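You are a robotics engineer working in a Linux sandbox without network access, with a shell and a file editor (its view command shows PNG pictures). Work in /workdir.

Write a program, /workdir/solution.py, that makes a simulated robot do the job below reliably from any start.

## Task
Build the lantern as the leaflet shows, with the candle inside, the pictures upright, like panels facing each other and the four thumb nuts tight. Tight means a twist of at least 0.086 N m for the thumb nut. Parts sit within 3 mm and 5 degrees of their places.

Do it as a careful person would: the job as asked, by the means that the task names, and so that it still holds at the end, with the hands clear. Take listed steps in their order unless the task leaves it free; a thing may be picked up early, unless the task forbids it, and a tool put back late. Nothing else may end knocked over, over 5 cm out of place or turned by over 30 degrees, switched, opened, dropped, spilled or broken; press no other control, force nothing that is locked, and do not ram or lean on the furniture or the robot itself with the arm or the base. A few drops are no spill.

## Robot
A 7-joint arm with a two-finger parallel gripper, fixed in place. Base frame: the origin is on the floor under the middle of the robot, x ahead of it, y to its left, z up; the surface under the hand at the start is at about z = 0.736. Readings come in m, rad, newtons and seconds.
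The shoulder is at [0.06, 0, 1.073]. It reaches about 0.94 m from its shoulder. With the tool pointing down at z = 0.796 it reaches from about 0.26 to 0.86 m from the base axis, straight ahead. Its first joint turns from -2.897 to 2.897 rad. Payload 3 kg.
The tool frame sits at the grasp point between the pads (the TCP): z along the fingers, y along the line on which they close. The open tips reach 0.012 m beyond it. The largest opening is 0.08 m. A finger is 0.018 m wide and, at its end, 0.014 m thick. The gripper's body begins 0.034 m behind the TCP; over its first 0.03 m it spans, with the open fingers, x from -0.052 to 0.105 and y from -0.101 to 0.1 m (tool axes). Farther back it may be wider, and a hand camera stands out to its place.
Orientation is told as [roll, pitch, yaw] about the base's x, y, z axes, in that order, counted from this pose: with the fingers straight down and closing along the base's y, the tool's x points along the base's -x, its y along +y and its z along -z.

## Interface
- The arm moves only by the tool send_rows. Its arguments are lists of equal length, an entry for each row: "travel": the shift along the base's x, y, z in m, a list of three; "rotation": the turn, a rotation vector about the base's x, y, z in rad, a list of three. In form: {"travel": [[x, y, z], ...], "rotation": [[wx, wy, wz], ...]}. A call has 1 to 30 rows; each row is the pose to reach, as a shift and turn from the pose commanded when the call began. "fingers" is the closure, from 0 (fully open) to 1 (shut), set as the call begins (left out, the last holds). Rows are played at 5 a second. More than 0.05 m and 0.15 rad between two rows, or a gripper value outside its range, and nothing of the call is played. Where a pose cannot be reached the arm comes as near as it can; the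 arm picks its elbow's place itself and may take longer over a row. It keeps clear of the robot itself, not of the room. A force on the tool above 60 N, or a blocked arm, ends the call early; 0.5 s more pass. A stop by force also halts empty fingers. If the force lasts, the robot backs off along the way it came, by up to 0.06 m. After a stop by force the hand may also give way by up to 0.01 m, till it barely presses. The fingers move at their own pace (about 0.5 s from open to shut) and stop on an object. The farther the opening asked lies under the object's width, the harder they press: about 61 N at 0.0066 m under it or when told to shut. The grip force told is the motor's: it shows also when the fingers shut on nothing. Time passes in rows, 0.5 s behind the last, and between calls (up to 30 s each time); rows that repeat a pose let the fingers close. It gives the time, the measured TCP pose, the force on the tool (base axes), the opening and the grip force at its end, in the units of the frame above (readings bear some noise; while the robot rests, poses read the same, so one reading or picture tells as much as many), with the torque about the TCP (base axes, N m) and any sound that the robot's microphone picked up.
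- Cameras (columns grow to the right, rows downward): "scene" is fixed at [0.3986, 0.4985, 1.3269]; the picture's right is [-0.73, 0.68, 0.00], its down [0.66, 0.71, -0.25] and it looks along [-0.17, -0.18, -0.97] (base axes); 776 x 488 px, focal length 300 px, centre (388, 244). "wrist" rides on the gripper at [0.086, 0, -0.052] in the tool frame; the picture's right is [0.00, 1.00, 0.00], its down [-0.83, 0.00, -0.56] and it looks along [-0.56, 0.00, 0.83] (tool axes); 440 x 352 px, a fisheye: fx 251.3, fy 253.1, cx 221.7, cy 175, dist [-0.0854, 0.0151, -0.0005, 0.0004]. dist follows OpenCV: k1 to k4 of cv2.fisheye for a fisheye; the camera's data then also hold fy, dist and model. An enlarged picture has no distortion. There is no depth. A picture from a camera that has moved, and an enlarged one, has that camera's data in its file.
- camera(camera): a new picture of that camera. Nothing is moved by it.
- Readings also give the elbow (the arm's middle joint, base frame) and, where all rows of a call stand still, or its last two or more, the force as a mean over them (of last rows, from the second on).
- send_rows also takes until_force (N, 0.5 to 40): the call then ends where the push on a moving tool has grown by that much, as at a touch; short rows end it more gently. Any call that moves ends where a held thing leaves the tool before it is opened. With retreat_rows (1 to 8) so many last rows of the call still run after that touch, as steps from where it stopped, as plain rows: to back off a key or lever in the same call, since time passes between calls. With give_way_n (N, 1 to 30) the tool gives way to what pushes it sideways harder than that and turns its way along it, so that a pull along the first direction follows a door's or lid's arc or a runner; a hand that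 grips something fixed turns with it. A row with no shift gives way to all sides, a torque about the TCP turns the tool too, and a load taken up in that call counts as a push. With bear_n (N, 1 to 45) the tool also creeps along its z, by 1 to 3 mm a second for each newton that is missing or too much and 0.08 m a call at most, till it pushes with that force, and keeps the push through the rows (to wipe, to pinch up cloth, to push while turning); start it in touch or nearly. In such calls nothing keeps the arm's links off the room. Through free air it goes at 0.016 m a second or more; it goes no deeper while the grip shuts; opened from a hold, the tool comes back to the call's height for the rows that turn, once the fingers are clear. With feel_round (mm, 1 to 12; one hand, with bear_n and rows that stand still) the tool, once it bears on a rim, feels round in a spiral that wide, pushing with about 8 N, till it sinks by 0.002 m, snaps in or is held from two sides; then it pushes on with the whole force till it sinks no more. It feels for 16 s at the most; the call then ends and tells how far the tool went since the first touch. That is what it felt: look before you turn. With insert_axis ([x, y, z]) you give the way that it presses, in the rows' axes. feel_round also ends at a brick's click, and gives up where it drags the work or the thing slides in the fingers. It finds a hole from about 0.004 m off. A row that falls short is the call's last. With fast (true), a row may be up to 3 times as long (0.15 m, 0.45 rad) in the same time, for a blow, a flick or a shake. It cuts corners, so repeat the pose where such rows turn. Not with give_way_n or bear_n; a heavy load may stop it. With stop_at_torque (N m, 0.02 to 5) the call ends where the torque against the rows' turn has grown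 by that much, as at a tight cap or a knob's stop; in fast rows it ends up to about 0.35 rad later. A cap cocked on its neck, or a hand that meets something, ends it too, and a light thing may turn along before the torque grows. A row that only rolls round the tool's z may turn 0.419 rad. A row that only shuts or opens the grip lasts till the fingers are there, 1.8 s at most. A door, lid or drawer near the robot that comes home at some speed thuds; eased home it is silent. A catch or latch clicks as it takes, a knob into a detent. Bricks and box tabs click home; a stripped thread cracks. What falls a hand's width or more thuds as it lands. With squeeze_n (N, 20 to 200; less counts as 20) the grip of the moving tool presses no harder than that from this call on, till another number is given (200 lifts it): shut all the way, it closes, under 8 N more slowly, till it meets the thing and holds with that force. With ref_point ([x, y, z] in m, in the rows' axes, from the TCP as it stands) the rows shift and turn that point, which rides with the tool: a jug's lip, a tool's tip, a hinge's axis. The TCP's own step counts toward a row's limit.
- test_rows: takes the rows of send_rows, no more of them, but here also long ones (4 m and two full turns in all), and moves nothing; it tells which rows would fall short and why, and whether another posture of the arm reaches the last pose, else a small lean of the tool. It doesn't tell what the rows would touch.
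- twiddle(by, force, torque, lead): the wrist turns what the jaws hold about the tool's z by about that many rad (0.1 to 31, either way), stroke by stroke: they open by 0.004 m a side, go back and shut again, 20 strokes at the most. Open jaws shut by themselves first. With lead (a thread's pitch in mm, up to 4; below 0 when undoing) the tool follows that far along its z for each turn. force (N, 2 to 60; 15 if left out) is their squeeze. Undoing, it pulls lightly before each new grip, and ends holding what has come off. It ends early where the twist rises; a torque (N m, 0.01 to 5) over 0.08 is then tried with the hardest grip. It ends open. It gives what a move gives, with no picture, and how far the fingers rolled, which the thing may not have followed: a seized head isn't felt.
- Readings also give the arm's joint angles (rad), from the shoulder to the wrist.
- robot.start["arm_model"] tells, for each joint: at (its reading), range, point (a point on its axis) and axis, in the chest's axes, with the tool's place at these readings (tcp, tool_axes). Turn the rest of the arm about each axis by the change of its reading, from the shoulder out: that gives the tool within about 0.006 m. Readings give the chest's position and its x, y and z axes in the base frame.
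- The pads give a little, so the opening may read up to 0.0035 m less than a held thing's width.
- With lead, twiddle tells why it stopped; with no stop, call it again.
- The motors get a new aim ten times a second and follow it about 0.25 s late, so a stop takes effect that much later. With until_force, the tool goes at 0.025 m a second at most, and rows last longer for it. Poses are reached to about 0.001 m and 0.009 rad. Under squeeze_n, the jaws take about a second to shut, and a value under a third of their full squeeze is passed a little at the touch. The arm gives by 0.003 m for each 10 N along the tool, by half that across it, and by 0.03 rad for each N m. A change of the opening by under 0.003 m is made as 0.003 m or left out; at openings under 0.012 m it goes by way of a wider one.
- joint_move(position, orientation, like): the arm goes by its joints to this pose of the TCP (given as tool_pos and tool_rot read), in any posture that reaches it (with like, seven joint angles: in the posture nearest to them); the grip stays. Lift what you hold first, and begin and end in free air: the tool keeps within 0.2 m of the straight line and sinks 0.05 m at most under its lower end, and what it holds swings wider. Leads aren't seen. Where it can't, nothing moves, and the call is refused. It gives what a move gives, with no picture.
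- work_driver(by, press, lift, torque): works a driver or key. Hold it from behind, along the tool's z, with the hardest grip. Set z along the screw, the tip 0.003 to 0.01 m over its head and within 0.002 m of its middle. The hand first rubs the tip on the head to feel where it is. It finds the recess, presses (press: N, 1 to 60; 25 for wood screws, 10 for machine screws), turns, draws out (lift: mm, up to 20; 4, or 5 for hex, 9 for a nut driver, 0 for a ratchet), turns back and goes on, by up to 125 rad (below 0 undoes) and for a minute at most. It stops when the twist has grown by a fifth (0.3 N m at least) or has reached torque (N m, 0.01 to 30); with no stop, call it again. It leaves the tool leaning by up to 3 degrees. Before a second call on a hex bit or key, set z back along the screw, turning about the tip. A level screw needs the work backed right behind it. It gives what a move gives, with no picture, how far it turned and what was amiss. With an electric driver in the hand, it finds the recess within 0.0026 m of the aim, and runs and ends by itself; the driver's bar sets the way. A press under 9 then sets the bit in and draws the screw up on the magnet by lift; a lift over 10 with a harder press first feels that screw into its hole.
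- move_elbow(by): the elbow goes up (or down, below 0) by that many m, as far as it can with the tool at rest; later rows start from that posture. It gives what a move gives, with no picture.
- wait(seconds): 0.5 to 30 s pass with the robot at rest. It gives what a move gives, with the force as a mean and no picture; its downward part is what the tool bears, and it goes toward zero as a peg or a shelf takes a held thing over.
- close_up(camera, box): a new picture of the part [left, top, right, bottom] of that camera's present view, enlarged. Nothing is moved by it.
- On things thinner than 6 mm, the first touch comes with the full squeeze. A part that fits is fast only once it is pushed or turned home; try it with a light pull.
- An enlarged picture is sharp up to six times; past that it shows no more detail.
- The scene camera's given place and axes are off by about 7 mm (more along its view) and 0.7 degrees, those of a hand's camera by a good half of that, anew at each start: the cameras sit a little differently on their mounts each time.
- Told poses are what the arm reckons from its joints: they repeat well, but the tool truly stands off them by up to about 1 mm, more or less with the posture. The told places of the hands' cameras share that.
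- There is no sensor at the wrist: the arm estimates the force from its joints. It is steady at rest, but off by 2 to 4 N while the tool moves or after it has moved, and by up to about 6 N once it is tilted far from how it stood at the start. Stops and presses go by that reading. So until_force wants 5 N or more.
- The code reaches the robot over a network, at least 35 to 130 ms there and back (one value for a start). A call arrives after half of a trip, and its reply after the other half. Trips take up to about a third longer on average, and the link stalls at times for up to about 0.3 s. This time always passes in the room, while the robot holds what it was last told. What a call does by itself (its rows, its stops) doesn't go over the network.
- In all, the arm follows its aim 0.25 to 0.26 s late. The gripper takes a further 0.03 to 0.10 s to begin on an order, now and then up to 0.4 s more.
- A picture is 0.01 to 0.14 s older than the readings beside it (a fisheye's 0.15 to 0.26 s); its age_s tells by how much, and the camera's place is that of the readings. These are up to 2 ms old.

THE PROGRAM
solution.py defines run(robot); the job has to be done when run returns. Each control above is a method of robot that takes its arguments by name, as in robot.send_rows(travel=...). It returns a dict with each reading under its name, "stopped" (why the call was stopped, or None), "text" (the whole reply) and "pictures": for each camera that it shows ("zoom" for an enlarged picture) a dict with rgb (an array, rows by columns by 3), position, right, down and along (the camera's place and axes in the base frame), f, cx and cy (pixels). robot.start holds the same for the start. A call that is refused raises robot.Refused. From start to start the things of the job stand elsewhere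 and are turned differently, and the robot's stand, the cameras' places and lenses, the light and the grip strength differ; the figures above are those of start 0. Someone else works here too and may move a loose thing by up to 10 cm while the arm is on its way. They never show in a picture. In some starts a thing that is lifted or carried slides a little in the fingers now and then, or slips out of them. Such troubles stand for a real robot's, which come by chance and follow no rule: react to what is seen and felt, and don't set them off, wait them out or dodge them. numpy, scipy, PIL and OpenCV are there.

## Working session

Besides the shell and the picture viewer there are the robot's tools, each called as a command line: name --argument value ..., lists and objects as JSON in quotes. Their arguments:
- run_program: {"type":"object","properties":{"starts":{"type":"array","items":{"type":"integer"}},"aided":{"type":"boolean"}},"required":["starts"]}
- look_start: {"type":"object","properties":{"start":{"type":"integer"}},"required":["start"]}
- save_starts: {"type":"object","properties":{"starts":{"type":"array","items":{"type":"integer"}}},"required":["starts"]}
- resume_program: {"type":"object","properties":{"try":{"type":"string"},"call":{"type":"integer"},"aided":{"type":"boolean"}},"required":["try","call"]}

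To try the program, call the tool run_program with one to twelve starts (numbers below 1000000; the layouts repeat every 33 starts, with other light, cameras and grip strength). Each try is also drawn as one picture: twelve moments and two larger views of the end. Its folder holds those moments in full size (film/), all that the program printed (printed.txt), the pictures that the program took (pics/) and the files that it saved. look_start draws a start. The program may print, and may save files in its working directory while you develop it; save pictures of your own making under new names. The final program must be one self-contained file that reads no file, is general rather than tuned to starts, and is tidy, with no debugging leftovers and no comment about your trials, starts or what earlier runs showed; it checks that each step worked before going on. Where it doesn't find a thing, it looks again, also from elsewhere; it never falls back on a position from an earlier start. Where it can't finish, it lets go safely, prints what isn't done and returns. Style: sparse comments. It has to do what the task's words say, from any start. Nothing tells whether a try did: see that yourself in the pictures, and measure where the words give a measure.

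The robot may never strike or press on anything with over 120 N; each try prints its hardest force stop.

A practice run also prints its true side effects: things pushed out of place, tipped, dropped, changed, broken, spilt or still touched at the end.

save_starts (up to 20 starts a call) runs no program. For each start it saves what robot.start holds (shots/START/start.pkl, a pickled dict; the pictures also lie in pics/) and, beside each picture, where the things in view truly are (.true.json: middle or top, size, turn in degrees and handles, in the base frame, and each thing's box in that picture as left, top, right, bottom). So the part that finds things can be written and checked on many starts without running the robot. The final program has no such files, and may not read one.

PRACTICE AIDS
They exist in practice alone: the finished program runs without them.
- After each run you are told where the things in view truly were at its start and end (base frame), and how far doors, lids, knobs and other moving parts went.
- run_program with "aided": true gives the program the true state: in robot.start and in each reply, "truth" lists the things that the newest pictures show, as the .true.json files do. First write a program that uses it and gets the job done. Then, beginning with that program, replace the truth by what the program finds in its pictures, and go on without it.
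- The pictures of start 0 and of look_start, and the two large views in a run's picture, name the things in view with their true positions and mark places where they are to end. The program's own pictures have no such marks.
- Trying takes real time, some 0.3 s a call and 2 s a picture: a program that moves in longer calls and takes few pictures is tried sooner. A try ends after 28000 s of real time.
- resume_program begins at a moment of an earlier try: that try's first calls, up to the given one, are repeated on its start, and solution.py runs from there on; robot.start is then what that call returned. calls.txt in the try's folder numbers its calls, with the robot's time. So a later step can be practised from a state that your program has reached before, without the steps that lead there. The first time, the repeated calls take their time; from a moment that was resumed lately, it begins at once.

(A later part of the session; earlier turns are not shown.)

```bash
cd /workdir; wc -l src/*.py; grep -n "FOREARM_POINTS" -A6 src/40_room.py | head -40; cat dev/t11.py
```

```text
  110 src/10_geom.py
  307 src/20_arm.py
  212 src/25_fit.py
  115 src/27_parts.py
   53 src/30_calib.py
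   81 src/35_hunt.py
  118 src/40_room.py
  305 src/45_scene.py
  260 src/50_hand.py
   57 src/55_site.py
  273 src/60_build.py
 1891 total
79:FOREARM_POINTS = np.vstack(
80-    [circle(0.062 if y < 0.08 else 0.052, y)[:, [0, 2, 1]] for y in np.linspace(-0.06, 0.148, 15)]
81-    + [circle(0.06, x)[:, ::-1] for x in np.arange(-0.05, -0.33, -0.015)]
82-    + [circle(0.048, x)[:, ::-1] + [0, 0.1 + 0.3 * x, 0] for x in np.arange(-0.03, -0.24, -0.015)])
83:FIRST_FINGER_POINT = len(FOREARM_POINTS) + len(HAND_POINTS)
84-
85-
86-def robot_points(tool, opening):
87-    finger = FINGER_POINTS + [0, opening / 2, 0]
88-    hand = np.vstack([HAND_POINTS, finger, finger * [1, -1, 1]])
89:    return np.vstack([posture(tool)[0].out(FOREARM_POINTS), tool.out(hand)])
90-
91-
92-class Room:
93-    """A height map of the table with all that stands on it, grown by each of the margins."""
94-
95-    def __init__(self, chart, z, fixed, things):
"""dry run of the planner on saved scenes. N:k = perturbed start; DROP=n: n random drops of the last nut"""
from off import *
import re
def builder(sc,out):
    class A:
        aim=tool_pose(sc.middle+UP*.35,bearing(sc.middle)); opening=.03
        def glide(s,*g,**k):
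            s.top=max(p.p[2] for p in g); s.short=max(norm(within_reach(p).p-p.p) for p in g); s.aim=g[-1]
            if s.short>.003: out.append('SHORT%.0f'%(s.short*1e3))
        def raise_elbow(s):pass
    a=A(); b=Builder(a,sc); h=b.hand
    def clr(t,tool): return sc.room(t).clearance(tool,WIDTH[t.shape]+.012)*1e3
    def take(t,g):
        a.opening=WIDTH[t.shape]+SLACK; h.travel((t.pose@g).raised(.04)); a.aim=t.pose@g; a.opening=WIDTH[t.shape]
        out.append('%s(%.0f°,%.0f'%(t.name[:3] if t.shape is not NUT or t.standing else 'n%d'%sc.nuts.index(t),np.degrees(np.pi-a.aim.tilt),clr(t,a.aim))); h.held,h.grip,t.host=t,g.inv(),None
    def sd(goal):
        t=h.held; h.travel((goal@h.grip.inv()).raised(.02)); tool=goal@h.grip.inv()
        out.append('>%.0f°,%.0f h%.0f d%.0f %s)'%(np.degrees(np.pi-tool.tilt),clr(t,tool),(a.top-tool.p[2])*1e3,norm(goal.p-t.pose.p)*1e3,'up' if goal.tilt<.5 else 'LIE'))
        sc.move(t,goal); h.held=None; a.aim=tool.raised(.04)
    def install(things,slots):
        if b.occupant(things,slots[0],.002): return
        s=sc.base.pose.inv()@h.take_one([t for t in things if t.host is not sc.base],[sc.base.pose@q for q in slots],GATES[things[0].shape][0]+.016); t=h.held; tool=sc.base.pose@s@h.grip.inv(); h.travel(tool.raised(GATES[t.shape][0]+.014))
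        out.append('>%.0f°,%.0f)'%(np.degrees(np.pi-tool.tilt),clr(t,tool)))
        if t.shape is NUT:
            w=[strain(sc.room(t),tool_pose(tool.p,middle_yaw(tool.p)+y),.028,.004) for y in np.linspace(-HALF_ROLL,HALF_ROLL,9)]
            if max(w)>3: out.append('SWEEP%s'%np.round(w,1))
        t.pose,t.host=sc.base.pose@s,sc.base; h.held=None; a.aim=tool.raised(.04)
    h.take=take; h.set_down=sd; h.sense_grip=lambda:0; b.measure_base=lambda *a:0; b.install=install; b.retighten=lambda n:0
    b.screw_on=lambda rod: install(sc.nuts,[upright(rod+UP*(ROOF_TOP+THREAD),y) for y in TURNS])
    return b
def attempt(b,act,args,out):
    for b.hand.doubts in range(5):
        try:
            if b.hand.doubts: b.bring_base()
            act(*args); return True
        except Trouble as e: out.append('TROUBLE%d %s;'%(b.hand.doubts,str(e)[9:22]))
    out.append('STUCK')
def brief(out):
    if not os.environ.get('FULL'): return 'moves %d'%sum('(' in o for o in out)+' early '+''.join(o[:2] for o in out[:out.index('|') if '|' in out else 99] if '(' in o)+' tight %d '%sum(bool(re.search(r'°,[02]\b',o)) for o in out)+' '.join(o for o in out if o[0] in 'ST')
    return re.sub(r'(pos|pan|roo|nut)\([026]°,(2|4|8|14|22|34)>[06]°,(8|14|22|34)\) ?','',' '.join(out).replace(' >','>'))
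def dry(sc,name):
    out=[]; b=builder(sc,out); im=None; olds=[sc.base.pose.out(SQUARE*.07)]
    for nm,act,args in b.steps():
        last=[n for n in sc.nuts if not n.host]
        if len(last)==1 and os.environ.get('DROP'): return drops(sc,b,last[0],act,args,out,name)
        if not attempt(b,act,args,out): break
        if nm=='base': im=plot(sc,olds)
        if act==b.make_room: out.append('|')
    return brief(out),im if im is not None else plot(sc)
def drops(sc,b,n,act,args,out,name):
    rng=np.random.default_rng([int(name),int(os.environ.get('SEED',0))]); keep=[(t,t.pose,t.host) for t in sc.things]; room=sc.room(n); im=plot(sc); res=''; o=n.middle
    solid=Room(sc.chart,sc.z,sc.fixed*(sc.fixed!=np.float32(CLUTTER_HEIGHT)),sc.shapes(n)).heights; gaps=room.gaps
    while len(res)<int(os.environ['DROP']):
        for t,p,h in keep: t.pose,t.host=p,h
        sc.site=None
        u=np.clip(rng.uniform(-.6,1.4),0,1); c=o+u*(sc.base.pose.p-o)+rng.normal(0,.06,3); loc=sc.base.pose.into(c); roof=np.abs(loc[:2]).max()<.064; c[2]=sc.z+ROOF_TOP*roof
        p=upright(c,rng.uniform(0,7))@on_its_side(NUT); k=p.out(NUT.corners)
        if sc.chart.read(solid,k).max()>(ROOF_TOP+.004)*roof or sc.chart.read(sc.inland,c)<0 or (not roof and sc.chart.read(gaps,c)<.002) or norm((c-SHOULDER)[:2])>.87: continue
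        n.pose=p; del out[:]; ok=attempt(b,act,args,out); r='X' if not ok else 'L' if any('lan' in x for x in out) else 'd' if any('TROU' in x for x in out) else '.'; res+=r
        if r!='.' and os.environ.get('FULL'): print('  ',r,c.round(3),brief(out))
        q=sc.chart.cells(c); cv2.circle(im,(int(q[0]-40),int(sc.chart.size-1-q[1]-40)),4,{'X':(0,0,255),'L':(0,165,255),'d':(255,0,255),'.':(255,255,255)}[r],-1)
    return res,im
def scene(s):
    n,_,k=str(s).partition(':'); sc=ck(f'/workdir/scenes/{n}.pkl')
    if k:
        rng=np.random.default_rng([int(n),int(k)]); t=([sc.candle]*3+sc.nuts+[sc.base,sc.roof])[rng.integers(9)]; gaps=sc.room(t).gaps
        for _ in range(300):
            p=t.pose.turned(UP*rng.uniform(-1,1)).shifted(rng.uniform(.04,.1)*heading(rng.uniform(0,7))); c=p.out(np.vstack([t.shape.points,t.shape.corners]))
            if sc.chart.read(np.minimum(gaps,sc.inland),c).min()>.012 and norm((p.p-SHOULDER)[:2])<.865: t.pose=p; break
    return sc
def job(s):
    t=time.time(); o,im=dry(scene(s),s); print(s,round(time.time()-t),o,flush=True); return im
if __name__=='__main__':
    import multiprocessing as mp
    cv2.setNumThreads(0); names=sys.argv[1:] or S
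    mont(mp.Pool(2).map(job,names,1),4,'/workdir/v/a.png',.9,names)
```

```bash
cd /workdir; cat src/60_build.py
```

```text
# ---------------------------------------------------------------- the assembly

PITCH, THREAD, SEATED, HALF_ROLL = 0.001, 0.0055, 0.002, 2.2
SEAT_TORQUE, TIGHT_TORQUE = 0.08, 0.1
GATES = {CANDLE: [PLATE - SEAT], POST: [ROD_TOP - SEAT, STUD_FOOT - SEAT, PLATE - SEAT], PANEL: [POST_TOP - PLATE],
         ROOF: [ROD_TOP - POST_TOP, STUD_FOOT - POST_TOP], NUT: [ROD_TOP - ROOF_TOP - THREAD]}


class Builder:
    def __init__(self, arm, scene):
        self.arm, self.scene, self.hand = arm, scene, Hand(arm, scene)

    def measure_base(self, spots=(), spin=0.0):
        """Measures the base anew; it may have turned along with the tool by up to spin."""
        arm, scene, base = self.arm, self.scene, self.scene.base
        views = [arm.look(base.corners)] + [arm.look(base.pose.out(spot), 0.025) for spot in spots]
        guesses = [base.pose.turned(-UP * angle, arm.tool.p) for angle in np.arange(0, spin + 0.05, 0.1)]
        play, pivot = 0.002 * (base.shape is BASE), base.pose.into(arm.tool.p)
        for reach in (1, 3):
            free = freedoms(0.005 * reach, 0.005 * reach, play, play, play, 0.05 * reach)
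            pose, share = best_of(fit(base.shape, guess, views, free, scene.shapes(base), pivot) for guess in guesses)
            if share > SURE:
                break
        if share < (STILL_THERE if spin else LIKELY):
            raise Trouble(f"the {base.name} is not where it was")
        scene.move(base, pose)

    def measure_stud(self, top):
        view = self.arm.look(top, 0.015)
        pose, share = fit(STUD, Pose(top), [view], freedoms(0.0015, 0.0015), self.scene.shapes(self.scene.base))
        return pose.p if share > LIKELY else top

    def measure_grooves(self, place):
        """The pose of a panel whose edges lie in the grooves of the two posts next to that place."""
        mouths = []
        for end in place.out(PANEL_HALF * [[1, 0, 0], [-1, 0, 0]]):
            post = min(self.scene.posts, key=lambda p: norm(p.pose.p - end))
            view, free = self.arm.look(post.pose.out(UP * POST_LENGTH), 0.024), freedoms(0.002, 0.002, rz=0.08)
            pose, share = fit(POST, post.pose, [view], free, self.scene.shapes(post), step=0.0008)
            if share < LIKELY:
                raise Trouble("a post is not in its place")
            post.pose = pose
            mouths.append(min(pose.out(circle(0.0085, POST_LENGTH, 4)), key=lambda mouth: norm(mouth - place.p)))
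        return upright(np.mean(mouths, 0), bearing(mouths[0] - mouths[1])).at_height(place.p[2])

    def target(self, slot):
        """Where the held part must go, from new pictures of the part and its place."""
        arm, hand, base = self.arm, self.hand, self.scene.base
        shape = hand.held.shape
        entry = GATES[shape][0]
        hover, spots = (base.pose @ slot @ hand.grip.inv()).raised(entry + 0.014), [slot.p + UP * entry]
        if shape is ROOF:
            hover = hover.shifted(-0.04 * hover.R[:, 0])
            spots = sorted(RODS + UP * ROD_TOP, key=lambda rod: norm(base.pose.out(rod) - hover.out(MOUNT.p)))[:2]
        hand.travel(hover)
        hand.sense_grip()
        self.measure_base(spots)
        if shape is PANEL:
            return self.measure_grooves(base.pose @ slot)
        mouth = base.pose.out(slot.p + UP * entry)
        return upright(self.measure_stud(mouth) if shape is NUT else mouth, (base.pose @ slot).yaw).raised(-entry)

    def insert(self, things, slots):
        """Brings one of these things into one of these equivalent poses on the base and holds it there."""
        arm, hand, base, gates = self.arm, self.hand, self.scene.base, GATES[things[0].shape]
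        loose = [thing for thing in things if thing.host is not base]
        if not loose:
            raise Trouble(f"no {things[0].name} is left")
        slot = base.pose.inv() @ hand.take_one(loose, [base.pose @ slot for slot in slots], gates[0] + 0.016)
        if hand.held.shape is NUT:
            tool = base.pose @ slot @ hand.grip.inv()
            slot = slot.turned(UP * (middle_yaw(tool.p) + HALF_ROLL - yaw_and_lean(tool)[0]))
        for _ in range(3):
            goal = self.target(slot)
            if strain(self.scene.room(hand.held), goal @ hand.grip.inv(), arm.opening, gates[0]) == np.inf:
                break
            short = hand.slide_in(goal, gates)
            if not short:
                hand.held.pose = base.pose @ slot
                return hand.held
            hand.lift(gates[0] + 0.014 - short)
        hand.put_away()
        raise Trouble(f"a {things[0].name} does not go in")

    def occupant(self, things, slot, tolerance):
        place = (self.scene.base.pose @ slot).out(things[0].shape.middle)
        return next((t for t in things if t.standing and norm(t.middle - place) < tolerance), None)

    def install(self, things, slots):
        thing, base = self.occupant(things, slots[0], 0.002), self.scene.base
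        if thing:
            thing.host = base
            return
        thing = self.insert(things, slots)
        self.hand.let_go()
        self.hand.lift(0.04)
        thing.host, view, free = base, self.arm.look(thing.corners), freedoms(0.0015, 0.0015, rz=0.02)
        for _ in range(2):
            pose, share = fit(thing.shape, thing.pose, [view], free, self.scene.shapes(thing))
            if share > LIKELY and norm(pose.p - thing.pose.p) < 0.0025:
                return
            with contextlib.suppress(Trouble):
                self.measure_base()
        thing.host = None
        raise Trouble(f"the {thing.name} does not sit right")

    def centre_on(self, nut):
        """Puts the open jaws round a nut on its stud, and tells its height over the roof."""
        arm, base = self.arm, self.scene.base
        if arm.opening < WIDTH[NUT] or norm((arm.tool.p - nut.pose.out(UP * GRIP_HEIGHT[NUT])) * [1, 1, 0.4]) > 0.006:
            arm.open_to(WIDTH[NUT] + SLACK)
            self.hand.travel(tool_pose(nut.pose.out(UP * 0.05), middle_yaw(nut.pose.p)))
        pose, share = fit(NUT, nut.pose.raised(-0.002), [arm.look(nut.corners, 0.012)], freedoms(0.004, 0.004, 0.005))
        if share < STILL_THERE:
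            nut.host = None
            raise Trouble("a nut is not on its stud")
        self.scene.move(base, base.pose.shifted((pose.p - nut.pose.p) * [1, 1, 0]))
        arm.align(tool_pose(pose.out(UP * GRIP_HEIGHT[NUT]), yaw_and_lean(arm.aim)[0]), tolerance=0.0006)
        return base.pose.into(pose.p)[2] - ROOF_TOP

    def run_down(self, nut):
        arm = self.arm
        for force in (20, 20, 20, 25, 25, 30, 30):
            turns = self.centre_on(nut) / PITCH
            if not arm.twiddle(np.clip(2 * np.pi * turns + 5, 5, 24), force, SEAT_TORQUE, PITCH):
                continue
            if self.centre_on(nut) < SEATED:
                return
            arm.twiddle(-7, 30, 0.3, PITCH)
        raise Trouble("a nut does not run down")

    def start_thread(self, slots):
        """Sets a nut on its stud and rolls it into the thread before the jaws first open."""
        arm, nut = self.arm, self.insert(self.scene.nuts, slots)
        for drop in (PITCH, 0):
            arm.play([arm.aim.turned(-UP * angle, nut.pose.p).raised(-drop) for angle in np.linspace(0, HALF_ROLL, 18)])
        self.hand.let_go()
        return nut

    def screw_on(self, rod):
        slots = [upright(rod + UP * (ROOF_TOP + THREAD), yaw) for yaw in TURNS]
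        nut = self.occupant(self.scene.nuts, slots[0], 0.008) or self.start_thread(slots)
        nut.host = self.scene.base
        self.run_down(nut)
        self.hand.lift(0.04)

    def tighten(self, nut):
        """Proves that the nut resists, then ends on a forward turn, as a stop by torque eases it a little."""
        arm, base = self.arm, self.scene.base
        for _ in range(12):
            self.centre_on(nut)
            yaw, reached = base.pose.yaw, arm.twiddle(0.2, 60, TIGHT_TORQUE, PITCH)
            self.measure_base(spin=0.3)
            if reached or wrap(yaw - base.pose.yaw) > 0.12:
                if self.centre_on(nut) > SEATED:
                    self.run_down(nut)
                arm.wrench()
                self.measure_base(spin=0.4)
                return self.hand.lift(0.04)
        raise Trouble("a nut does not come tight")

    def make_room(self, things):
        """Moves small things away that would be hard to take when their turn comes."""
        scene, hand, waiting = self.scene, self.hand, list(things)
        while waiting:
            waiting = [t for t in waiting if t.stray and hemmed_in(scene.later_room(t), t)]
            moved = hand.move_one(waiting)
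            waiting = [t for t in waiting if moved and t is not moved]

    def base_grips(self):
        """The base can be lifted by a bare rod, and by the roof's knob once nuts hold it."""
        scene = self.scene
        if scene.base.shape is LANTERN:
            return top_grips(LANTERN, 0.1) if sum(nut.host is scene.base for nut in scene.nuts) > 1 else []
        return rod_grips([rod for rod in RODS if not self.occupant(scene.posts, Pose(rod + UP * SEAT), 0.01)])

    def bring_base(self):
        scene, hand, base, grips = self.scene, self.hand, self.scene.base, self.base_grips()
        for may_park in (True, False):
            scene.site = site = choose_site(scene, may_park) if grips else None
            if not site:
                return
            self.make_room(scene.things)
            plan = hand.plan(base, grips, [(site, 0)])
            if not plan or np.any(scene.room(base).heights * scene.chart.patch(site.out(BASE.corners))):
                raise Trouble("the base cannot be brought within reach")
            hand.take(base, plan[0])
            hand.lift(0.025)
            hand.sense_grip()
            hand.set_down(site)
            scene.site = None
            self.measure_base()

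    def steps(self):
        scene = self.scene
        yield "base", self.bring_base, ()
        yield "candle", self.install, ([scene.candle], [upright(UP * SEAT, yaw) for yaw in TURNS])
        yield "nuts", self.make_room, (scene.nuts,)
        rods = sorted(RODS, key=lambda rod: -norm(scene.base.pose.out(rod) - SHOULDER))
        for rod in rods:
            yield "posts", self.install, (scene.posts, [upright(rod + UP * SEAT, yaw) for yaw in TURNS[::6]])
        for pair, sides in (scene.panels[:2], TURNS[[0, 12]]), (scene.panels[2:], TURNS[[6, 18]]):
            for side in sides:
                foot = 0.052 * heading(side) + UP * PLATE
                yield "panels", self.install, (pair, [upright(foot, side + QUARTER), upright(foot, side - QUARTER)])
        yield "roof", self.install, ([scene.roof], [upright(UP * POST_TOP, yaw) for yaw in TURNS[::6]])
        yield "roof", scene.close_lantern, ()
        for rod in rods:
            yield "nuts", self.screw_on, (rod,)
        for nut in scene.nuts:
            yield "nuts", self.tighten, (nut,)

    def free_hand(self):
        arm, hand = self.arm, self.hand
        arm.aim = arm.locate()
        if hand.held and arm.opening < WIDTH[hand.held.shape] / 2:
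            self.scene.move(hand.held, hand.origin)
            hand.held = None
        if not hand.held and arm.reply["finger_force"] > 3:
            arm.open_to(arm.opening + 0.01)
        arm.move(arm.aim.raised(0.02), rest=4)
        if hand.held:
            hand.put_away()

    def recover(self):
        self.free_hand()
        self.scene.look_again()
        for post in self.scene.posts:
            if not post.standing:
                post.pose = handier_end(self.scene.room(post), post)
        self.bring_base()

    def give_up(self):
        """Lets go of anything held where it is borne, and lifts the hand clear."""
        arm = self.arm
            self.free_hand()
        with contextlib.suppress(arm.robot.Refused):
            if self.hand.held:
                arm.lower(self.scene.z)
                self.hand.let_go()
            arm.move(arm.aim.at_height(self.scene.z + 0.3))

    def build(self):
        steps = self.steps()
        for name, action, arguments in steps:
            for attempt in range(6):
                self.hand.doubts = attempt
                try:
                    if attempt:
                        self.recover()
                    action(*arguments)
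                    break
                except Exception as trouble:
                    reason = trouble
            else:
                print(f"Not done: {', '.join(dict.fromkeys([name] + [step[0] for step in steps]))} ({reason}).")
                return self.give_up()
        self.hand.lift(0.12)
        print("The lantern is built and its four nuts are tight.")


def run(robot):
    arm = Arm(robot)
    for _ in range(3):
        try:
            arm.open_to(0.08)
            scene = Scene(arm)
        except Exception as trouble:
            reason = trouble
        else:
            return Builder(arm, scene).build()
    print(f"Not done: the whole lantern ({reason}).")
```

```bash
cd /workdir; cat src/10_geom.py src/20_arm.py src/40_room.py
```

```text
import contextlib
import copy
import itertools
from functools import cache, cached_property

import cv2
import numpy as np
from scipy import ndimage
from scipy.optimize import least_squares
from scipy.spatial import ConvexHull, cKDTree
from scipy.spatial.transform import Rotation

UP = np.array([0.0, 0.0, 1.0])
QUARTER = np.pi / 2


class Trouble(Exception):
    """A step did not work out."""


# ---------------------------------------------------------------- geometry

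def unit(v):
    v = np.asarray(v, float)
    return v / (np.linalg.norm(v, axis=-1, keepdims=True) + 1e-12)


def norm(v):
    return np.sqrt(np.square(v).sum(-1))


def wrap(angle, period=2 * np.pi):
    return (angle + period / 2) % period - period / 2


def turn(vector):
    return cv2.Rodrigues(np.asarray(vector, float))[0]


def turn_of(matrix):
    return Rotation.from_matrix(matrix).as_rotvec()


def heading(angle):
    return np.array([np.cos(angle), np.sin(angle), 0.0])


def bearing(v):
    return np.arctan2(v[1], v[0])


def swing(a, b):
    """The shortest turn that takes direction a to direction b, as a rotation vector."""
    axis = np.cross(a, b)
    return unit(axis) * np.arctan2(norm(axis), np.dot(a, b))


def grid(*axes):
    return np.stack(np.meshgrid(*axes, indexing="ij"), -1).reshape(-1, len(axes)).astype(float)


class Pose:
    def __init__(self, p=(0, 0, 0), R=None):
        self.p = np.array(p, float)
        self.R = np.eye(3) if R is None else np.array(R, float)

    def __matmul__(self, other):
        R = self.R @ other.R
        return Pose(self.out(other.p), 1.5 * R - 0.5 * R @ R.T @ R)  # keeps long products orthonormal

    def out(self, points):
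        return np.asarray(points, float) @ self.R.T + self.p

    def into(self, points):
        return (np.asarray(points, float) - self.p) @ self.R

    def inv(self):
        return Pose(-self.p @ self.R, self.R.T)

    def shifted(self, d):
        return Pose(self.p + d, self.R)

    def raised(self, dz):
        return self.shifted(UP * dz)

    def at_height(self, z):
        return self.raised(z - self.p[2])

    def turned(self, vector, about=None):
        about = self.p if about is None else about
        R = turn(vector)
        return Pose(about + R @ (self.p - about), R @ self.R)

    @property
    def axis(self):
        return self.R[:, 2]

    @property
    def yaw(self):
        return bearing(self.R[:, 0])

    @property
    def tilt(self):
        return np.arccos(np.clip(self.R[2, 2], -1, 1))


def upright(p, yaw=0.0):
    return Pose(p, turn(UP * yaw))


# ---------------------------------------------------------------- arm and hand camera

SHOULDER = np.array([0.06, 0.0, 1.073])
TOOL_DOWN = np.diag([-1.0, 1.0, -1.0])
UPPER_ARM, FOREARM = 0.3266, 0.3928
ROLL_MIDDLE, ROLL_HALF = 0.785, 2.86
MOUNT = Pose([0.0862, 0, -0.0525], turn([0, -0.5969, 0]) @ turn(UP * QUARTER))


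def tool_pose(p, yaw, lean=(0, 0, 0)):
    """The hand camera looks along yaw; lean is a rotation vector that tips the tool."""
    return Pose(p, turn(lean) @ turn(UP * yaw) @ TOOL_DOWN)


def middle_yaw(place):
    return bearing(place - SHOULDER) + ROLL_MIDDLE


def yaw_and_lean(tool):
    """Inverse of tool_pose, with the yaw on the branch that the last joint can reach."""
    lean = swing(-UP, tool.axis)
    yaw, middle = bearing(-(turn(-lean) @ tool.R)[:, 0]), middle_yaw(tool.p)
    return middle + wrap(yaw - middle), lean


def posture(tool):
    """With the elbow up: the wrist's frame, the elbow, the last joint's angle off mid range, the forearm's twist."""
    flange = tool.out([0, 0, -0.207])
    side = unit(flange - SHOULDER + 0.01 * UP)
    for _ in range(4):
        side = unit(side - (side @ tool.axis) * tool.axis)
        wrist, roll = flange - 0.088 * side, np.arctan2(-side @ tool.R[:, 1], -side @ tool.R[:, 0])
        span = wrist - SHOULDER
        ahead, length = heading(bearing(span)), np.clip(norm(span), 0.1, UPPER_ARM + FOREARM - 1e-4)
        dip = np.arccos((FOREARM ** 2 + length ** 2 - UPPER_ARM ** 2) / (2 * FOREARM * length))
        slope = np.arctan2(span[2], span @ ahead) - dip
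        forearm = np.cos(slope - 0.212) * ahead + np.sin(slope - 0.212) * UP
        over = unit(UP - forearm[2] * forearm + 0.05 * ahead)
        straight = forearm @ tool.axis > 0.96
        side = over if straight else forearm
    elbow = wrist - FOREARM * (np.cos(slope) * ahead + np.sin(slope) * UP)
    twist = 0 if straight else np.arctan2(abs(ahead[0] * tool.axis[1] - ahead[1] * tool.axis[0]), -over @ tool.axis)
    hinge = unit(np.cross(flange - wrist, tool.axis))
    return Pose(wrist, np.c_[forearm, hinge, np.cross(forearm, hinge)]), elbow, wrap(roll - ROLL_MIDDLE), twist


def effort(tool):
    """Grows from zero as the arm nears its limits, and is infinite beyond them."""
    wrist, _, roll, twist = posture(tool)
    stretch, roll_limit = norm(wrist.p - SHOULDER), ROLL_HALF - 0.12 if tool.axis[2] < -0.94 else 1.8
    if not 0.24 < stretch < 0.712 or abs(roll) > roll_limit or twist > 1.8 or norm((tool.p - SHOULDER)[:2]) < 0.29:
        return np.inf
    return 10 * max(0, stretch - 0.675, 0.35 - stretch) + max(0, abs(roll) - roll_limit + 0.45) + max(0, twist - 1.5)


def within_reach(tool):
    for _ in range(3):
        excess = norm(posture(tool)[0].p - SHOULDER) - 0.716
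        if excess > 0:
            tool = tool.shifted(-excess * heading(bearing(tool.p - SHOULDER)))
    return tool


def between(start, goal, step):
    """Poses that lead from start to goal, gently at both ends."""
    (yaw0, lean0), (yaw1, lean1) = yaw_and_lean(start), yaw_and_lean(goal)
    angle = np.hypot(yaw1 - yaw0, norm(lean1 - lean0))
    count = int(1.4 * max(norm(goal.p - start.p) / step, angle / 0.12)) + 1
    times = np.arange(1, count + 1) / count
    poses = [tool_pose(start.p + t * (goal.p - start.p), yaw0 + t * (yaw1 - yaw0), lean0 + t * (lean1 - lean0))
             for t in times - 0.08 * np.sin(2 * np.pi * times)]
    return [within_reach(pose) for pose in poses]


class View:
    """A pinhole picture with the pose of its camera."""

    def __init__(self, picture, correction=Pose()):
        self.rgb = np.ascontiguousarray(picture["rgb"], np.uint8)
        self.f = picture["f"]
        self.centre = np.array([picture["cx"], picture["cy"]]) - 0.5
        axes = np.array([picture["right"], picture["down"], picture["along"]]).T
        self.told = Pose(picture["position"], Rotation.from_matrix(axes).as_matrix())
        self.eye = self.told @ correction
        self.tool = self.told @ MOUNT.inv()
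        self.opening = 0.08

    def project(self, points):
        c = self.eye.into(points)
        return c[..., :2] / np.maximum(c[..., 2:], 1e-3) * self.f + self.centre

    def rays(self, pixels):
        flat = (np.asarray(pixels, float) - self.centre) / self.f
        return unit(np.concatenate([flat, np.ones_like(flat[..., :1])], -1)) @ self.eye.R.T

    def on_level(self, pixels, z):
        rays = self.rays(pixels)
        return self.eye.p + rays * (z - self.eye.p[2]) / np.minimum(rays[..., 2:], -1e-3)

    def covers(self, pixels, margin=1):
        return np.all((pixels >= margin) & (pixels <= np.array(self.rgb.shape[1::-1]) - 1 - margin), -1)

    def colours(self, points):
        column, row = np.moveaxis(np.clip(np.rint(self.project(points)), 0, len(self.rgb) - 1).astype(int), -1, 0)
        return self.smooth[row, column]

    def in_hand(self):
        """The same picture, placed in the tool's frame."""
        view = copy.copy(self)
        view.eye, view.tool = self.tool.inv() @ self.eye, Pose()
        return view

    @cached_property
    def smooth(self):
        return cv2.GaussianBlur(self.rgb.astype(np.float32), (0, 0), 0.9)

    @cached_property
    def edges(self):
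        """Edge points to a fraction of a pixel, and the angles of their normals."""
        image = np.sqrt(self.smooth + 60)
        gx, gy = cv2.Scharr(image, -1, 1, 0) / 32, cv2.Scharr(image, -1, 0, 1) / 32
        xx, xy, yy = (gx * gx).sum(2), (gx * gy).sum(2), (gy * gy).sum(2)
        strength = np.sqrt((xx + yy + np.hypot(xx - yy, 2 * xy)) / 2)
        at = np.argwhere(strength > max(0.04, 3.3 * np.percentile(strength, 25))).T
        peak, angle = strength[tuple(at)], np.arctan2(2 * xy, xx - yy)[tuple(at)] / 2
        step = np.array([np.sin(angle), np.cos(angle)])
        ahead, behind = (ndimage.map_coordinates(strength, at + s * step, order=1, cval=99) for s in (1, -1))
        keep = (peak > ahead) & (peak >= behind)
        ridges = np.zeros(strength.shape, np.uint8)
        ridges[tuple(at[:, keep])] = 1
        chain = cv2.connectedComponents(ridges)[1][tuple(at)]
        keep &= np.bincount(chain, peak)[chain] > 0.7
        shift = (ahead - behind)[keep] / (2 * (2 * peak - ahead - behind)[keep])
        return (at[:, keep] + shift * step[:, keep]).T[:, ::-1], angle[keep]

    @cached_property
    def edge_maps(self):
        """For eight directions, each pixel's distance to the nearest such edge point and its number."""
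        pixels, angle = self.edges
        column, row = np.rint(pixels).astype(int).T
        distance, number = [], []
        for direction in np.arange(8) * np.pi / 8:
            chosen = np.flatnonzero(np.abs(wrap(angle - direction, np.pi)) < 0.4)
            owner = np.full(self.rgb.shape[:2], -1, np.int32)
            owner[row[chosen], column[chosen]] = chosen
            far, label = cv2.distanceTransformWithLabels(np.uint8(owner < 0), cv2.DIST_L2, 5,
                                                         labelType=cv2.DIST_LABEL_PIXEL)
            distance.append(np.minimum(far, 999).astype(np.float16))
            number.append(np.r_[0, owner[owner >= 0]].astype(np.uint16)[label])
        return np.array(distance), np.array(number)


class Arm:
    def __init__(self, robot):
        self.robot = robot
        self.lens = robot.start["pictures"]["wrist"]
        self.correction = Pose()
        self.note(robot.start)
        self.aim = self.tool

    def note(self, reply):
        self.reply = reply
        self.tool = Pose(reply["tool_pos"], Rotation.from_euler("xyz", reply["tool_rot"]).as_matrix() @ TOOL_DOWN)
        self.opening = reply["grip_width"]

    def rows(self, poses):
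        return dict(travel=[(q.p - self.aim.p).tolist() for q in poses],
                    rotation=[turn_of(q.R @ self.aim.R.T).tolist() for q in poses])

    def play(self, poses, **options):
        """Tells whether the arm met something on the way."""
        for i in range(0, len(poses), 30):
            batch = poses[i:i + 30]
            self.note(self.robot.send_rows(**self.rows(batch), **options))
            if self.reply["stopped"] or "leant" in self.reply["text"]:
                self.aim = self.tool
                return True
            self.aim = batch[-1]
        return False

    def move(self, *goals, step=0.04, rest=0, **options):
        poses = [pose for a, b in zip((self.aim,) + goals, goals) for pose in between(a, b, step)]
        return self.play(poses + poses[-1:] * rest, **options)

    def glide(self, *goals, step=0.04, rest=4):
        """Moves through free air and comes to rest."""
        stopped = self.move(*goals, step=step, rest=rest)
        astray = norm(self.tool.p - self.aim.p) > 0.0025 or norm(turn_of(self.tool.R @ self.aim.R.T)) > 0.025
        if astray and not stopped:
            self.aim = self.locate()
            stopped = self.move(goals[-1], rest=4)
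        if stopped:
            raise Trouble("the arm was stopped on its way")

    def align(self, goal, point=(0, 0, 0), tolerance=0.0008):
        """Tries aims near the goal and keeps the one that puts this point of the tool best."""
        tried = []
        self.glide(goal, step=0.02)
        twist = turn_of(goal.R @ self.locate().R.T)
        if norm(twist) > 0.0075:
            self.glide(self.aim.turned(0.8 * twist), rest=8)
            self.locate()
        for gain in (1, 0.6, 0.6, 0.6, None):
            miss = self.tool.out(point) - goal.out(point)
            tried.append((norm(miss * [1, 1, 0.2]), self.aim))
            if tried[-1][0] < tolerance:
                return
            if norm(miss) > 0.015:
                raise Trouble("the arm falls short of its aim")
            self.glide(self.aim.shifted(-gain * miss) if gain else min(tried, key=lambda t: t[0])[1])
            self.locate()

    def lower(self, z, force=9):
        """Goes straight down to about that height and tells how far it was held back."""
        drop = round(self.tool.p[2] - z, 3)
        start, z = self.aim, self.tool.p[2] - drop
        touched = self.move(start.raised(-drop), step=0.02, rest=3, until_force=force)
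        short = self.locate().p[2] - z
        if touched or short > 0.0009:
            self.move(start.raised(round(short, 3) - drop), rest=2)
            self.locate()
        return short

    def wiggle(self, radius):
        """Rubs the held part round in a spiral while it presses lightly."""
        pressed = self.aim.raised(-0.0013)
        spiral = [pressed.shifted(radius * t ** 0.5 * heading(5 * np.pi * t)) for t in np.linspace(0, 1, 21)]
        self.play(spiral + spiral[:1] * 3)
        self.locate()

    def twiddle(self, by, force, torque, lead):
        """Turns what is between the jaws and tells whether that torque was reached."""
        self.note(self.robot.twiddle(by=float(by), force=force, torque=torque, lead=float(np.sign(by)) * lead * 1000))
        self.aim = self.locate()
        return "torque asked" in (self.reply["stopped"] or "")

    def wrench(self):
        """A brisk clockwise turn under the hardest grip; its inertia and a light push hold the work against it."""
        opening = self.opening
        self.shut(200)
        push = round(self.reply["finger_force"] * 1e-4, 3)
        steps = [(0, 1), (0, 1), (0, 1), (0.38, 1), (0.41, 1), (0.425, 1), (0.435, 0.5), (0.445, 0)]
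        if self.play([self.aim.turned(-UP * angle).raised(-push * share) for angle, share in steps]):
            raise Trouble("the last turn was cut short")
        self.open_to(opening)

    def elbow_is_up(self):
        return norm(self.reply["elbow"] - posture(self.tool)[1]) < 0.1

    def raise_elbow(self):
        if not self.elbow_is_up():
            with contextlib.suppress(self.robot.Refused):
                self.note(self.robot.move_elbow(by=0.2))

    def untwist(self):
        """Takes up the plain posture; a forearm that is caught behind the stand's pole folds up to pass it."""
        ahead = bearing(self.tool.p - SHOULDER)
        if self.elbow_is_up() and ahead < 1.7:
            return
        yaw = min(float(ahead), 1.4)
        try:
            self.note(self.robot.joint_move(position=(SHOULDER + 0.44 * heading(yaw) + 0.05 * UP).tolist(),
                                            orientation=[0, 0, yaw], like=[yaw, -0.35, 0, 2.35, 0, 1.15, 0]))
        except self.robot.Refused:
            offset = self.tool.p - SHOULDER
            way = [(ahead, norm(offset[:2]), offset[2], yaw_and_lean(self.tool)[0] - ahead),
                   (3.3, 0.46, 0.1, 0), (3.3, 0.1, 0.42, 0), (yaw, 0.1, 0.42, 0), (yaw, 0.44, 0.05, 0)]
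            self.play([tool_pose(SHOULDER + radius * heading(angle) + z * UP, angle + roll)
                       for a, b in zip(way, way[1:]) for angle, radius, z, roll in np.linspace(a, b, 36)])
        self.aim = self.locate()
        self.raise_elbow()

    def open_to(self, width):
        self.move(self.aim, rest=2, fingers=max(0, 1 - width / 0.08))

    def shut(self, squeeze):
        self.move(self.aim, rest=5, fingers=1, squeeze_n=squeeze)

    def lens_pixel(self, flat):
        radius = norm(flat) + 1e-9
        angle = np.arctan(radius)
        bent = angle * (1 + sum(k * angle ** (2 * i + 2) for i, k in enumerate(self.lens["dist"])))
        return flat * bent / radius * [self.lens["f"], self.lens["fy"]] + [self.lens["cx"], self.lens["cy"]]

    def shoot(self, box):
        reply = self.robot.close_up(camera="wrist", box=[int(b) for b in box])
        view = View(reply["pictures"]["zoom"], self.correction)
        view.opening = self.opening
        self.tool = view.tool
        return view

    def locate(self):
        """A picture tells the tool's pose more finely than the readings do."""
        return self.shoot([180, 120, 260, 200]).tool

    def look(self, points, margin=0.01):
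        """An enlarged picture of the hand camera that shows these points."""
        c = (self.tool @ MOUNT @ self.correction).into(np.atleast_2d(points))
        depth = np.maximum(c[:, 2:], 0.03)
        low, high = ((c[:, :2] - margin) / depth).min(0), ((c[:, :2] + margin) / depth).max(0)
        middle, half = (low + high) / 2, np.maximum((high - low) / 2, 0.14)
        k = np.array([self.lens_pixel(middle + half * s) for s in grid([-1, 1], [-1, 1])])
        left, top = np.clip([k[:2, 0].max(), k[::2, 1].max()], 0, [400, 312])
        right, bottom = np.clip([k[2:, 0].min(), k[1::2, 1].min()], [left + 30, top + 30], [440, 352])
        return self.shoot(np.round([left, top, right, bottom]))


# ---------------------------------------------------------------- obstacles

CLUTTER_HEIGHT, LEAFLET_HEIGHT = 0.06, 0.275
MARGINS = np.array([0.002, 0.004, 0.008, 0.014, 0.022, 0.034])


def top_view(chart, views, z, known):
    """The median colour of each cell where no known thing hides it."""
    points, stack = chart.points(z), []
    for view in views:
        picture = view.smooth.copy()
        finger = FINGER.corners + [0, view.opening / 2, 0]
        solids = [view.tool.out(finger), view.tool.out(finger * [1, -1, 1])]
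        for corners in solids + [pose.out(corners) for shape, pose in known for corners, _ in shape.solids]:
            outline = cv2.convexHull(np.int32(np.clip(view.project(corners), -2000, 2000)))
            cv2.fillConvexPoly(picture, outline, [np.nan] * 3)
            cv2.polylines(picture, [outline], True, [np.nan] * 3, 9)
        stack.append(cv2.remap(picture, np.float32(chart.layer(view.project(points))), None, cv2.INTER_NEAREST,
                               borderValue=[np.nan] * 3))
    stack = np.sort(stack, 0)
    return np.take_along_axis(stack, np.isfinite(stack).sum(0)[None] // 2, 0)[0]


def large_parts(mask, area):
    _, label, stats, _ = cv2.connectedComponentsWithStats(np.uint8(mask), connectivity=4)
    return (stats[label, cv2.CC_STAT_AREA] * CELL ** 2 > area) & (label > 0)


def morph(mask, operation, radius):
    return cv2.morphologyEx(np.uint8(mask), operation, disc(radius)) > 0


def table_and_clutter(chart, views, z, known):
    """Each cell's distance from the table's edge, and a mask of the things that are not part of the kit."""
    colour = np.log(top_view(chart, views, z, known) + 8)
    tone = np.dstack([colour[..., 0] - colour[..., 1], colour[..., 2] - colour[..., 1], colour.mean(2) / 3])
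    slope = norm(np.dstack(np.gradient(cv2.GaussianBlur(tone, (3, 3), 0.7), axis=(0, 1))))
    under = morph(sum(chart.patch(pose.out(shape.corners)) for shape, pose in known), cv2.MORPH_DILATE, 0.012)
    plain = large_parts(morph((slope < 0.022) | under, cv2.MORPH_OPEN, 0.004), 0.006)
    wood = np.nanmedian(tone[plain & morph(under, cv2.MORPH_DILATE, 0.03)], 0)
    wooden = large_parts(morph((norm((tone - wood)[..., :2]) < 0.1) | under, cv2.MORPH_OPEN, 0.004), 0.02) & ~under
    hull = cv2.approxPolyDP(cv2.convexHull(np.float32(chart.points(z)[wooden.ravel(), :2])), 0.003, True)[:, 0]
    sides = [(a, (b - a) @ [[0, 1], [-1, 0]]) for a, b in zip(hull, np.roll(hull, -1, 0))]
    start, inward = max(sides, key=lambda side: norm(side[1]) * (side[0] @ side[1] > 0))
    inland = chart.layer((chart.points(z)[:, :2] - start) @ unit(inward))
    return inland, morph(morph((inland > 0.02) & ~plain, cv2.MORPH_OPEN, 0.008), cv2.MORPH_CLOSE, 0.014)


def leaflet_heights(chart, points, rack):
    """The leaflet is the sloping plane through most of the points behind the rack."""
    local = rack.into(points)
    points, best = points[(local[:, 2] > 0.01) & (norm(local[:, :2]) > 0.1) & (local[:, 1] > 0)], []
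    for a, b, c in points[np.random.default_rng(0).integers(max(len(points), 1), size=(300 * (len(points) > 0), 3))]:
        normal = unit(np.cross(b - a, c - a))
        if 0.1 < abs(normal[2]) < 0.8:
            best = max(best, points[np.abs((points - a) @ normal) < 0.002], key=len)
    if len(best) < 40:
        raise Trouble("the leaflet was not found")
    slope = np.linalg.lstsq(best * [1, 1, 0] + UP, best[:, 2] - rack.p[2], rcond=None)[0]
    return np.float32(chart.layer(np.clip(chart.points(1) @ slope + 0.004, 0, LEAFLET_HEIGHT)))


def box_points(low, high, spacing):
    points = grid(*[np.linspace(a, b, int((b - a) / spacing) + 2) for a, b in zip(low, high)])
    return points[np.any(np.isclose(points, low) | np.isclose(points, high), 1)]


FINGER_POINTS = np.vstack([box_points([-0.009, 0, -0.004], [0.009, 0.014, 0.012], 0.005),
                           box_points([-0.0105, 0.004, -0.014], [0.0105, 0.021, -0.004], 0.006),
                           box_points([-0.0105, 0.008, -0.034], [0.0105, 0.027, -0.014], 0.007)])
HAND_POINTS = np.vstack([box_points([-0.021, -0.102, -0.055], [0.021, 0.102, -0.034], 0.008),
                         box_points([-0.032, -0.104, -0.125], [0.032, 0.104, -0.055], 0.009),
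                         box_points([0.071, -0.014, -0.093], [0.106, 0.014, -0.055], 0.008),
                         box_points([0.032, -0.006, -0.093], [0.071, 0.006, -0.06], 0.008),
                         box_points([-0.052, -0.017, -0.088], [-0.032, 0.017, -0.053], 0.008),
                         box_points([-0.03, -0.09, -0.17], [0.03, 0.09, -0.125], 0.015),
                         *[circle(0.045, z, 30) for z in np.arange(-0.115, -0.18, -0.012)],
                         *[circle(0.06, z, 20) for z in np.arange(-0.18, -0.3, -0.02)]])
FOREARM_POINTS = np.vstack(
    [circle(0.062 if y < 0.08 else 0.052, y)[:, [0, 2, 1]] for y in np.linspace(-0.06, 0.148, 15)]
    + [circle(0.06, x)[:, ::-1] for x in np.arange(-0.05, -0.33, -0.015)]
    + [circle(0.048, x)[:, ::-1] + [0, 0.1 + 0.3 * x, 0] for x in np.arange(-0.03, -0.24, -0.015)])
FIRST_FINGER_POINT = len(FOREARM_POINTS) + len(HAND_POINTS)


def robot_points(tool, opening):
    finger = FINGER_POINTS + [0, opening / 2, 0]
    hand = np.vstack([HAND_POINTS, finger, finger * [1, -1, 1]])
    return np.vstack([posture(tool)[0].out(FOREARM_POINTS), tool.out(hand)])


class Room:
    """A height map of the table with all that stands on it, grown by each of the margins."""

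    def __init__(self, chart, z, fixed, things):
        self.chart, self.z, self.heights = chart, z, fixed.copy()
        for corners in [pose.out(corners) for shape, pose in things for corners, _ in shape.solids]:
            self.heights = np.maximum(self.heights, chart.patch(corners) * np.float32(corners[:, 2].max() - z))
        tops = np.where(self.heights > 0, self.heights, np.float32(-1))
        self.layers = np.array([cv2.dilate(tops, disc(m)) + np.float32(z + 0.7 * m) for m in MARGINS])

    @property
    def gaps(self):
        return cv2.distanceTransform(np.uint8(self.heights == 0), cv2.DIST_L2, 5) * CELL

    def clearance(self, tool, opening, load=np.zeros((0, 3))):
        points = np.vstack([robot_points(tool, opening), tool.out(load)])
        low = points[points[:, 2] < self.z + LEAFLET_HEIGHT + 0.02]
        clear = np.all(np.maximum(self.chart.read(self.layers, low), self.z - 0.001) < low[:, 2], 1)
        return min(MARGINS[clear].max(initial=0), points[:FIRST_FINGER_POINT, 2].min() - self.z)

    def brushing(self, tool, opening):
        """The share of the fingers that may touch something; all of them if the rest of the robot would."""
        points = robot_points(tool, opening)
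        inside = np.maximum(self.chart.read(self.layers[0], points), self.z) > points[:, 2]
        return 1 if inside[:FIRST_FINGER_POINT].any() else inside[FIRST_FINGER_POINT:].mean()
```

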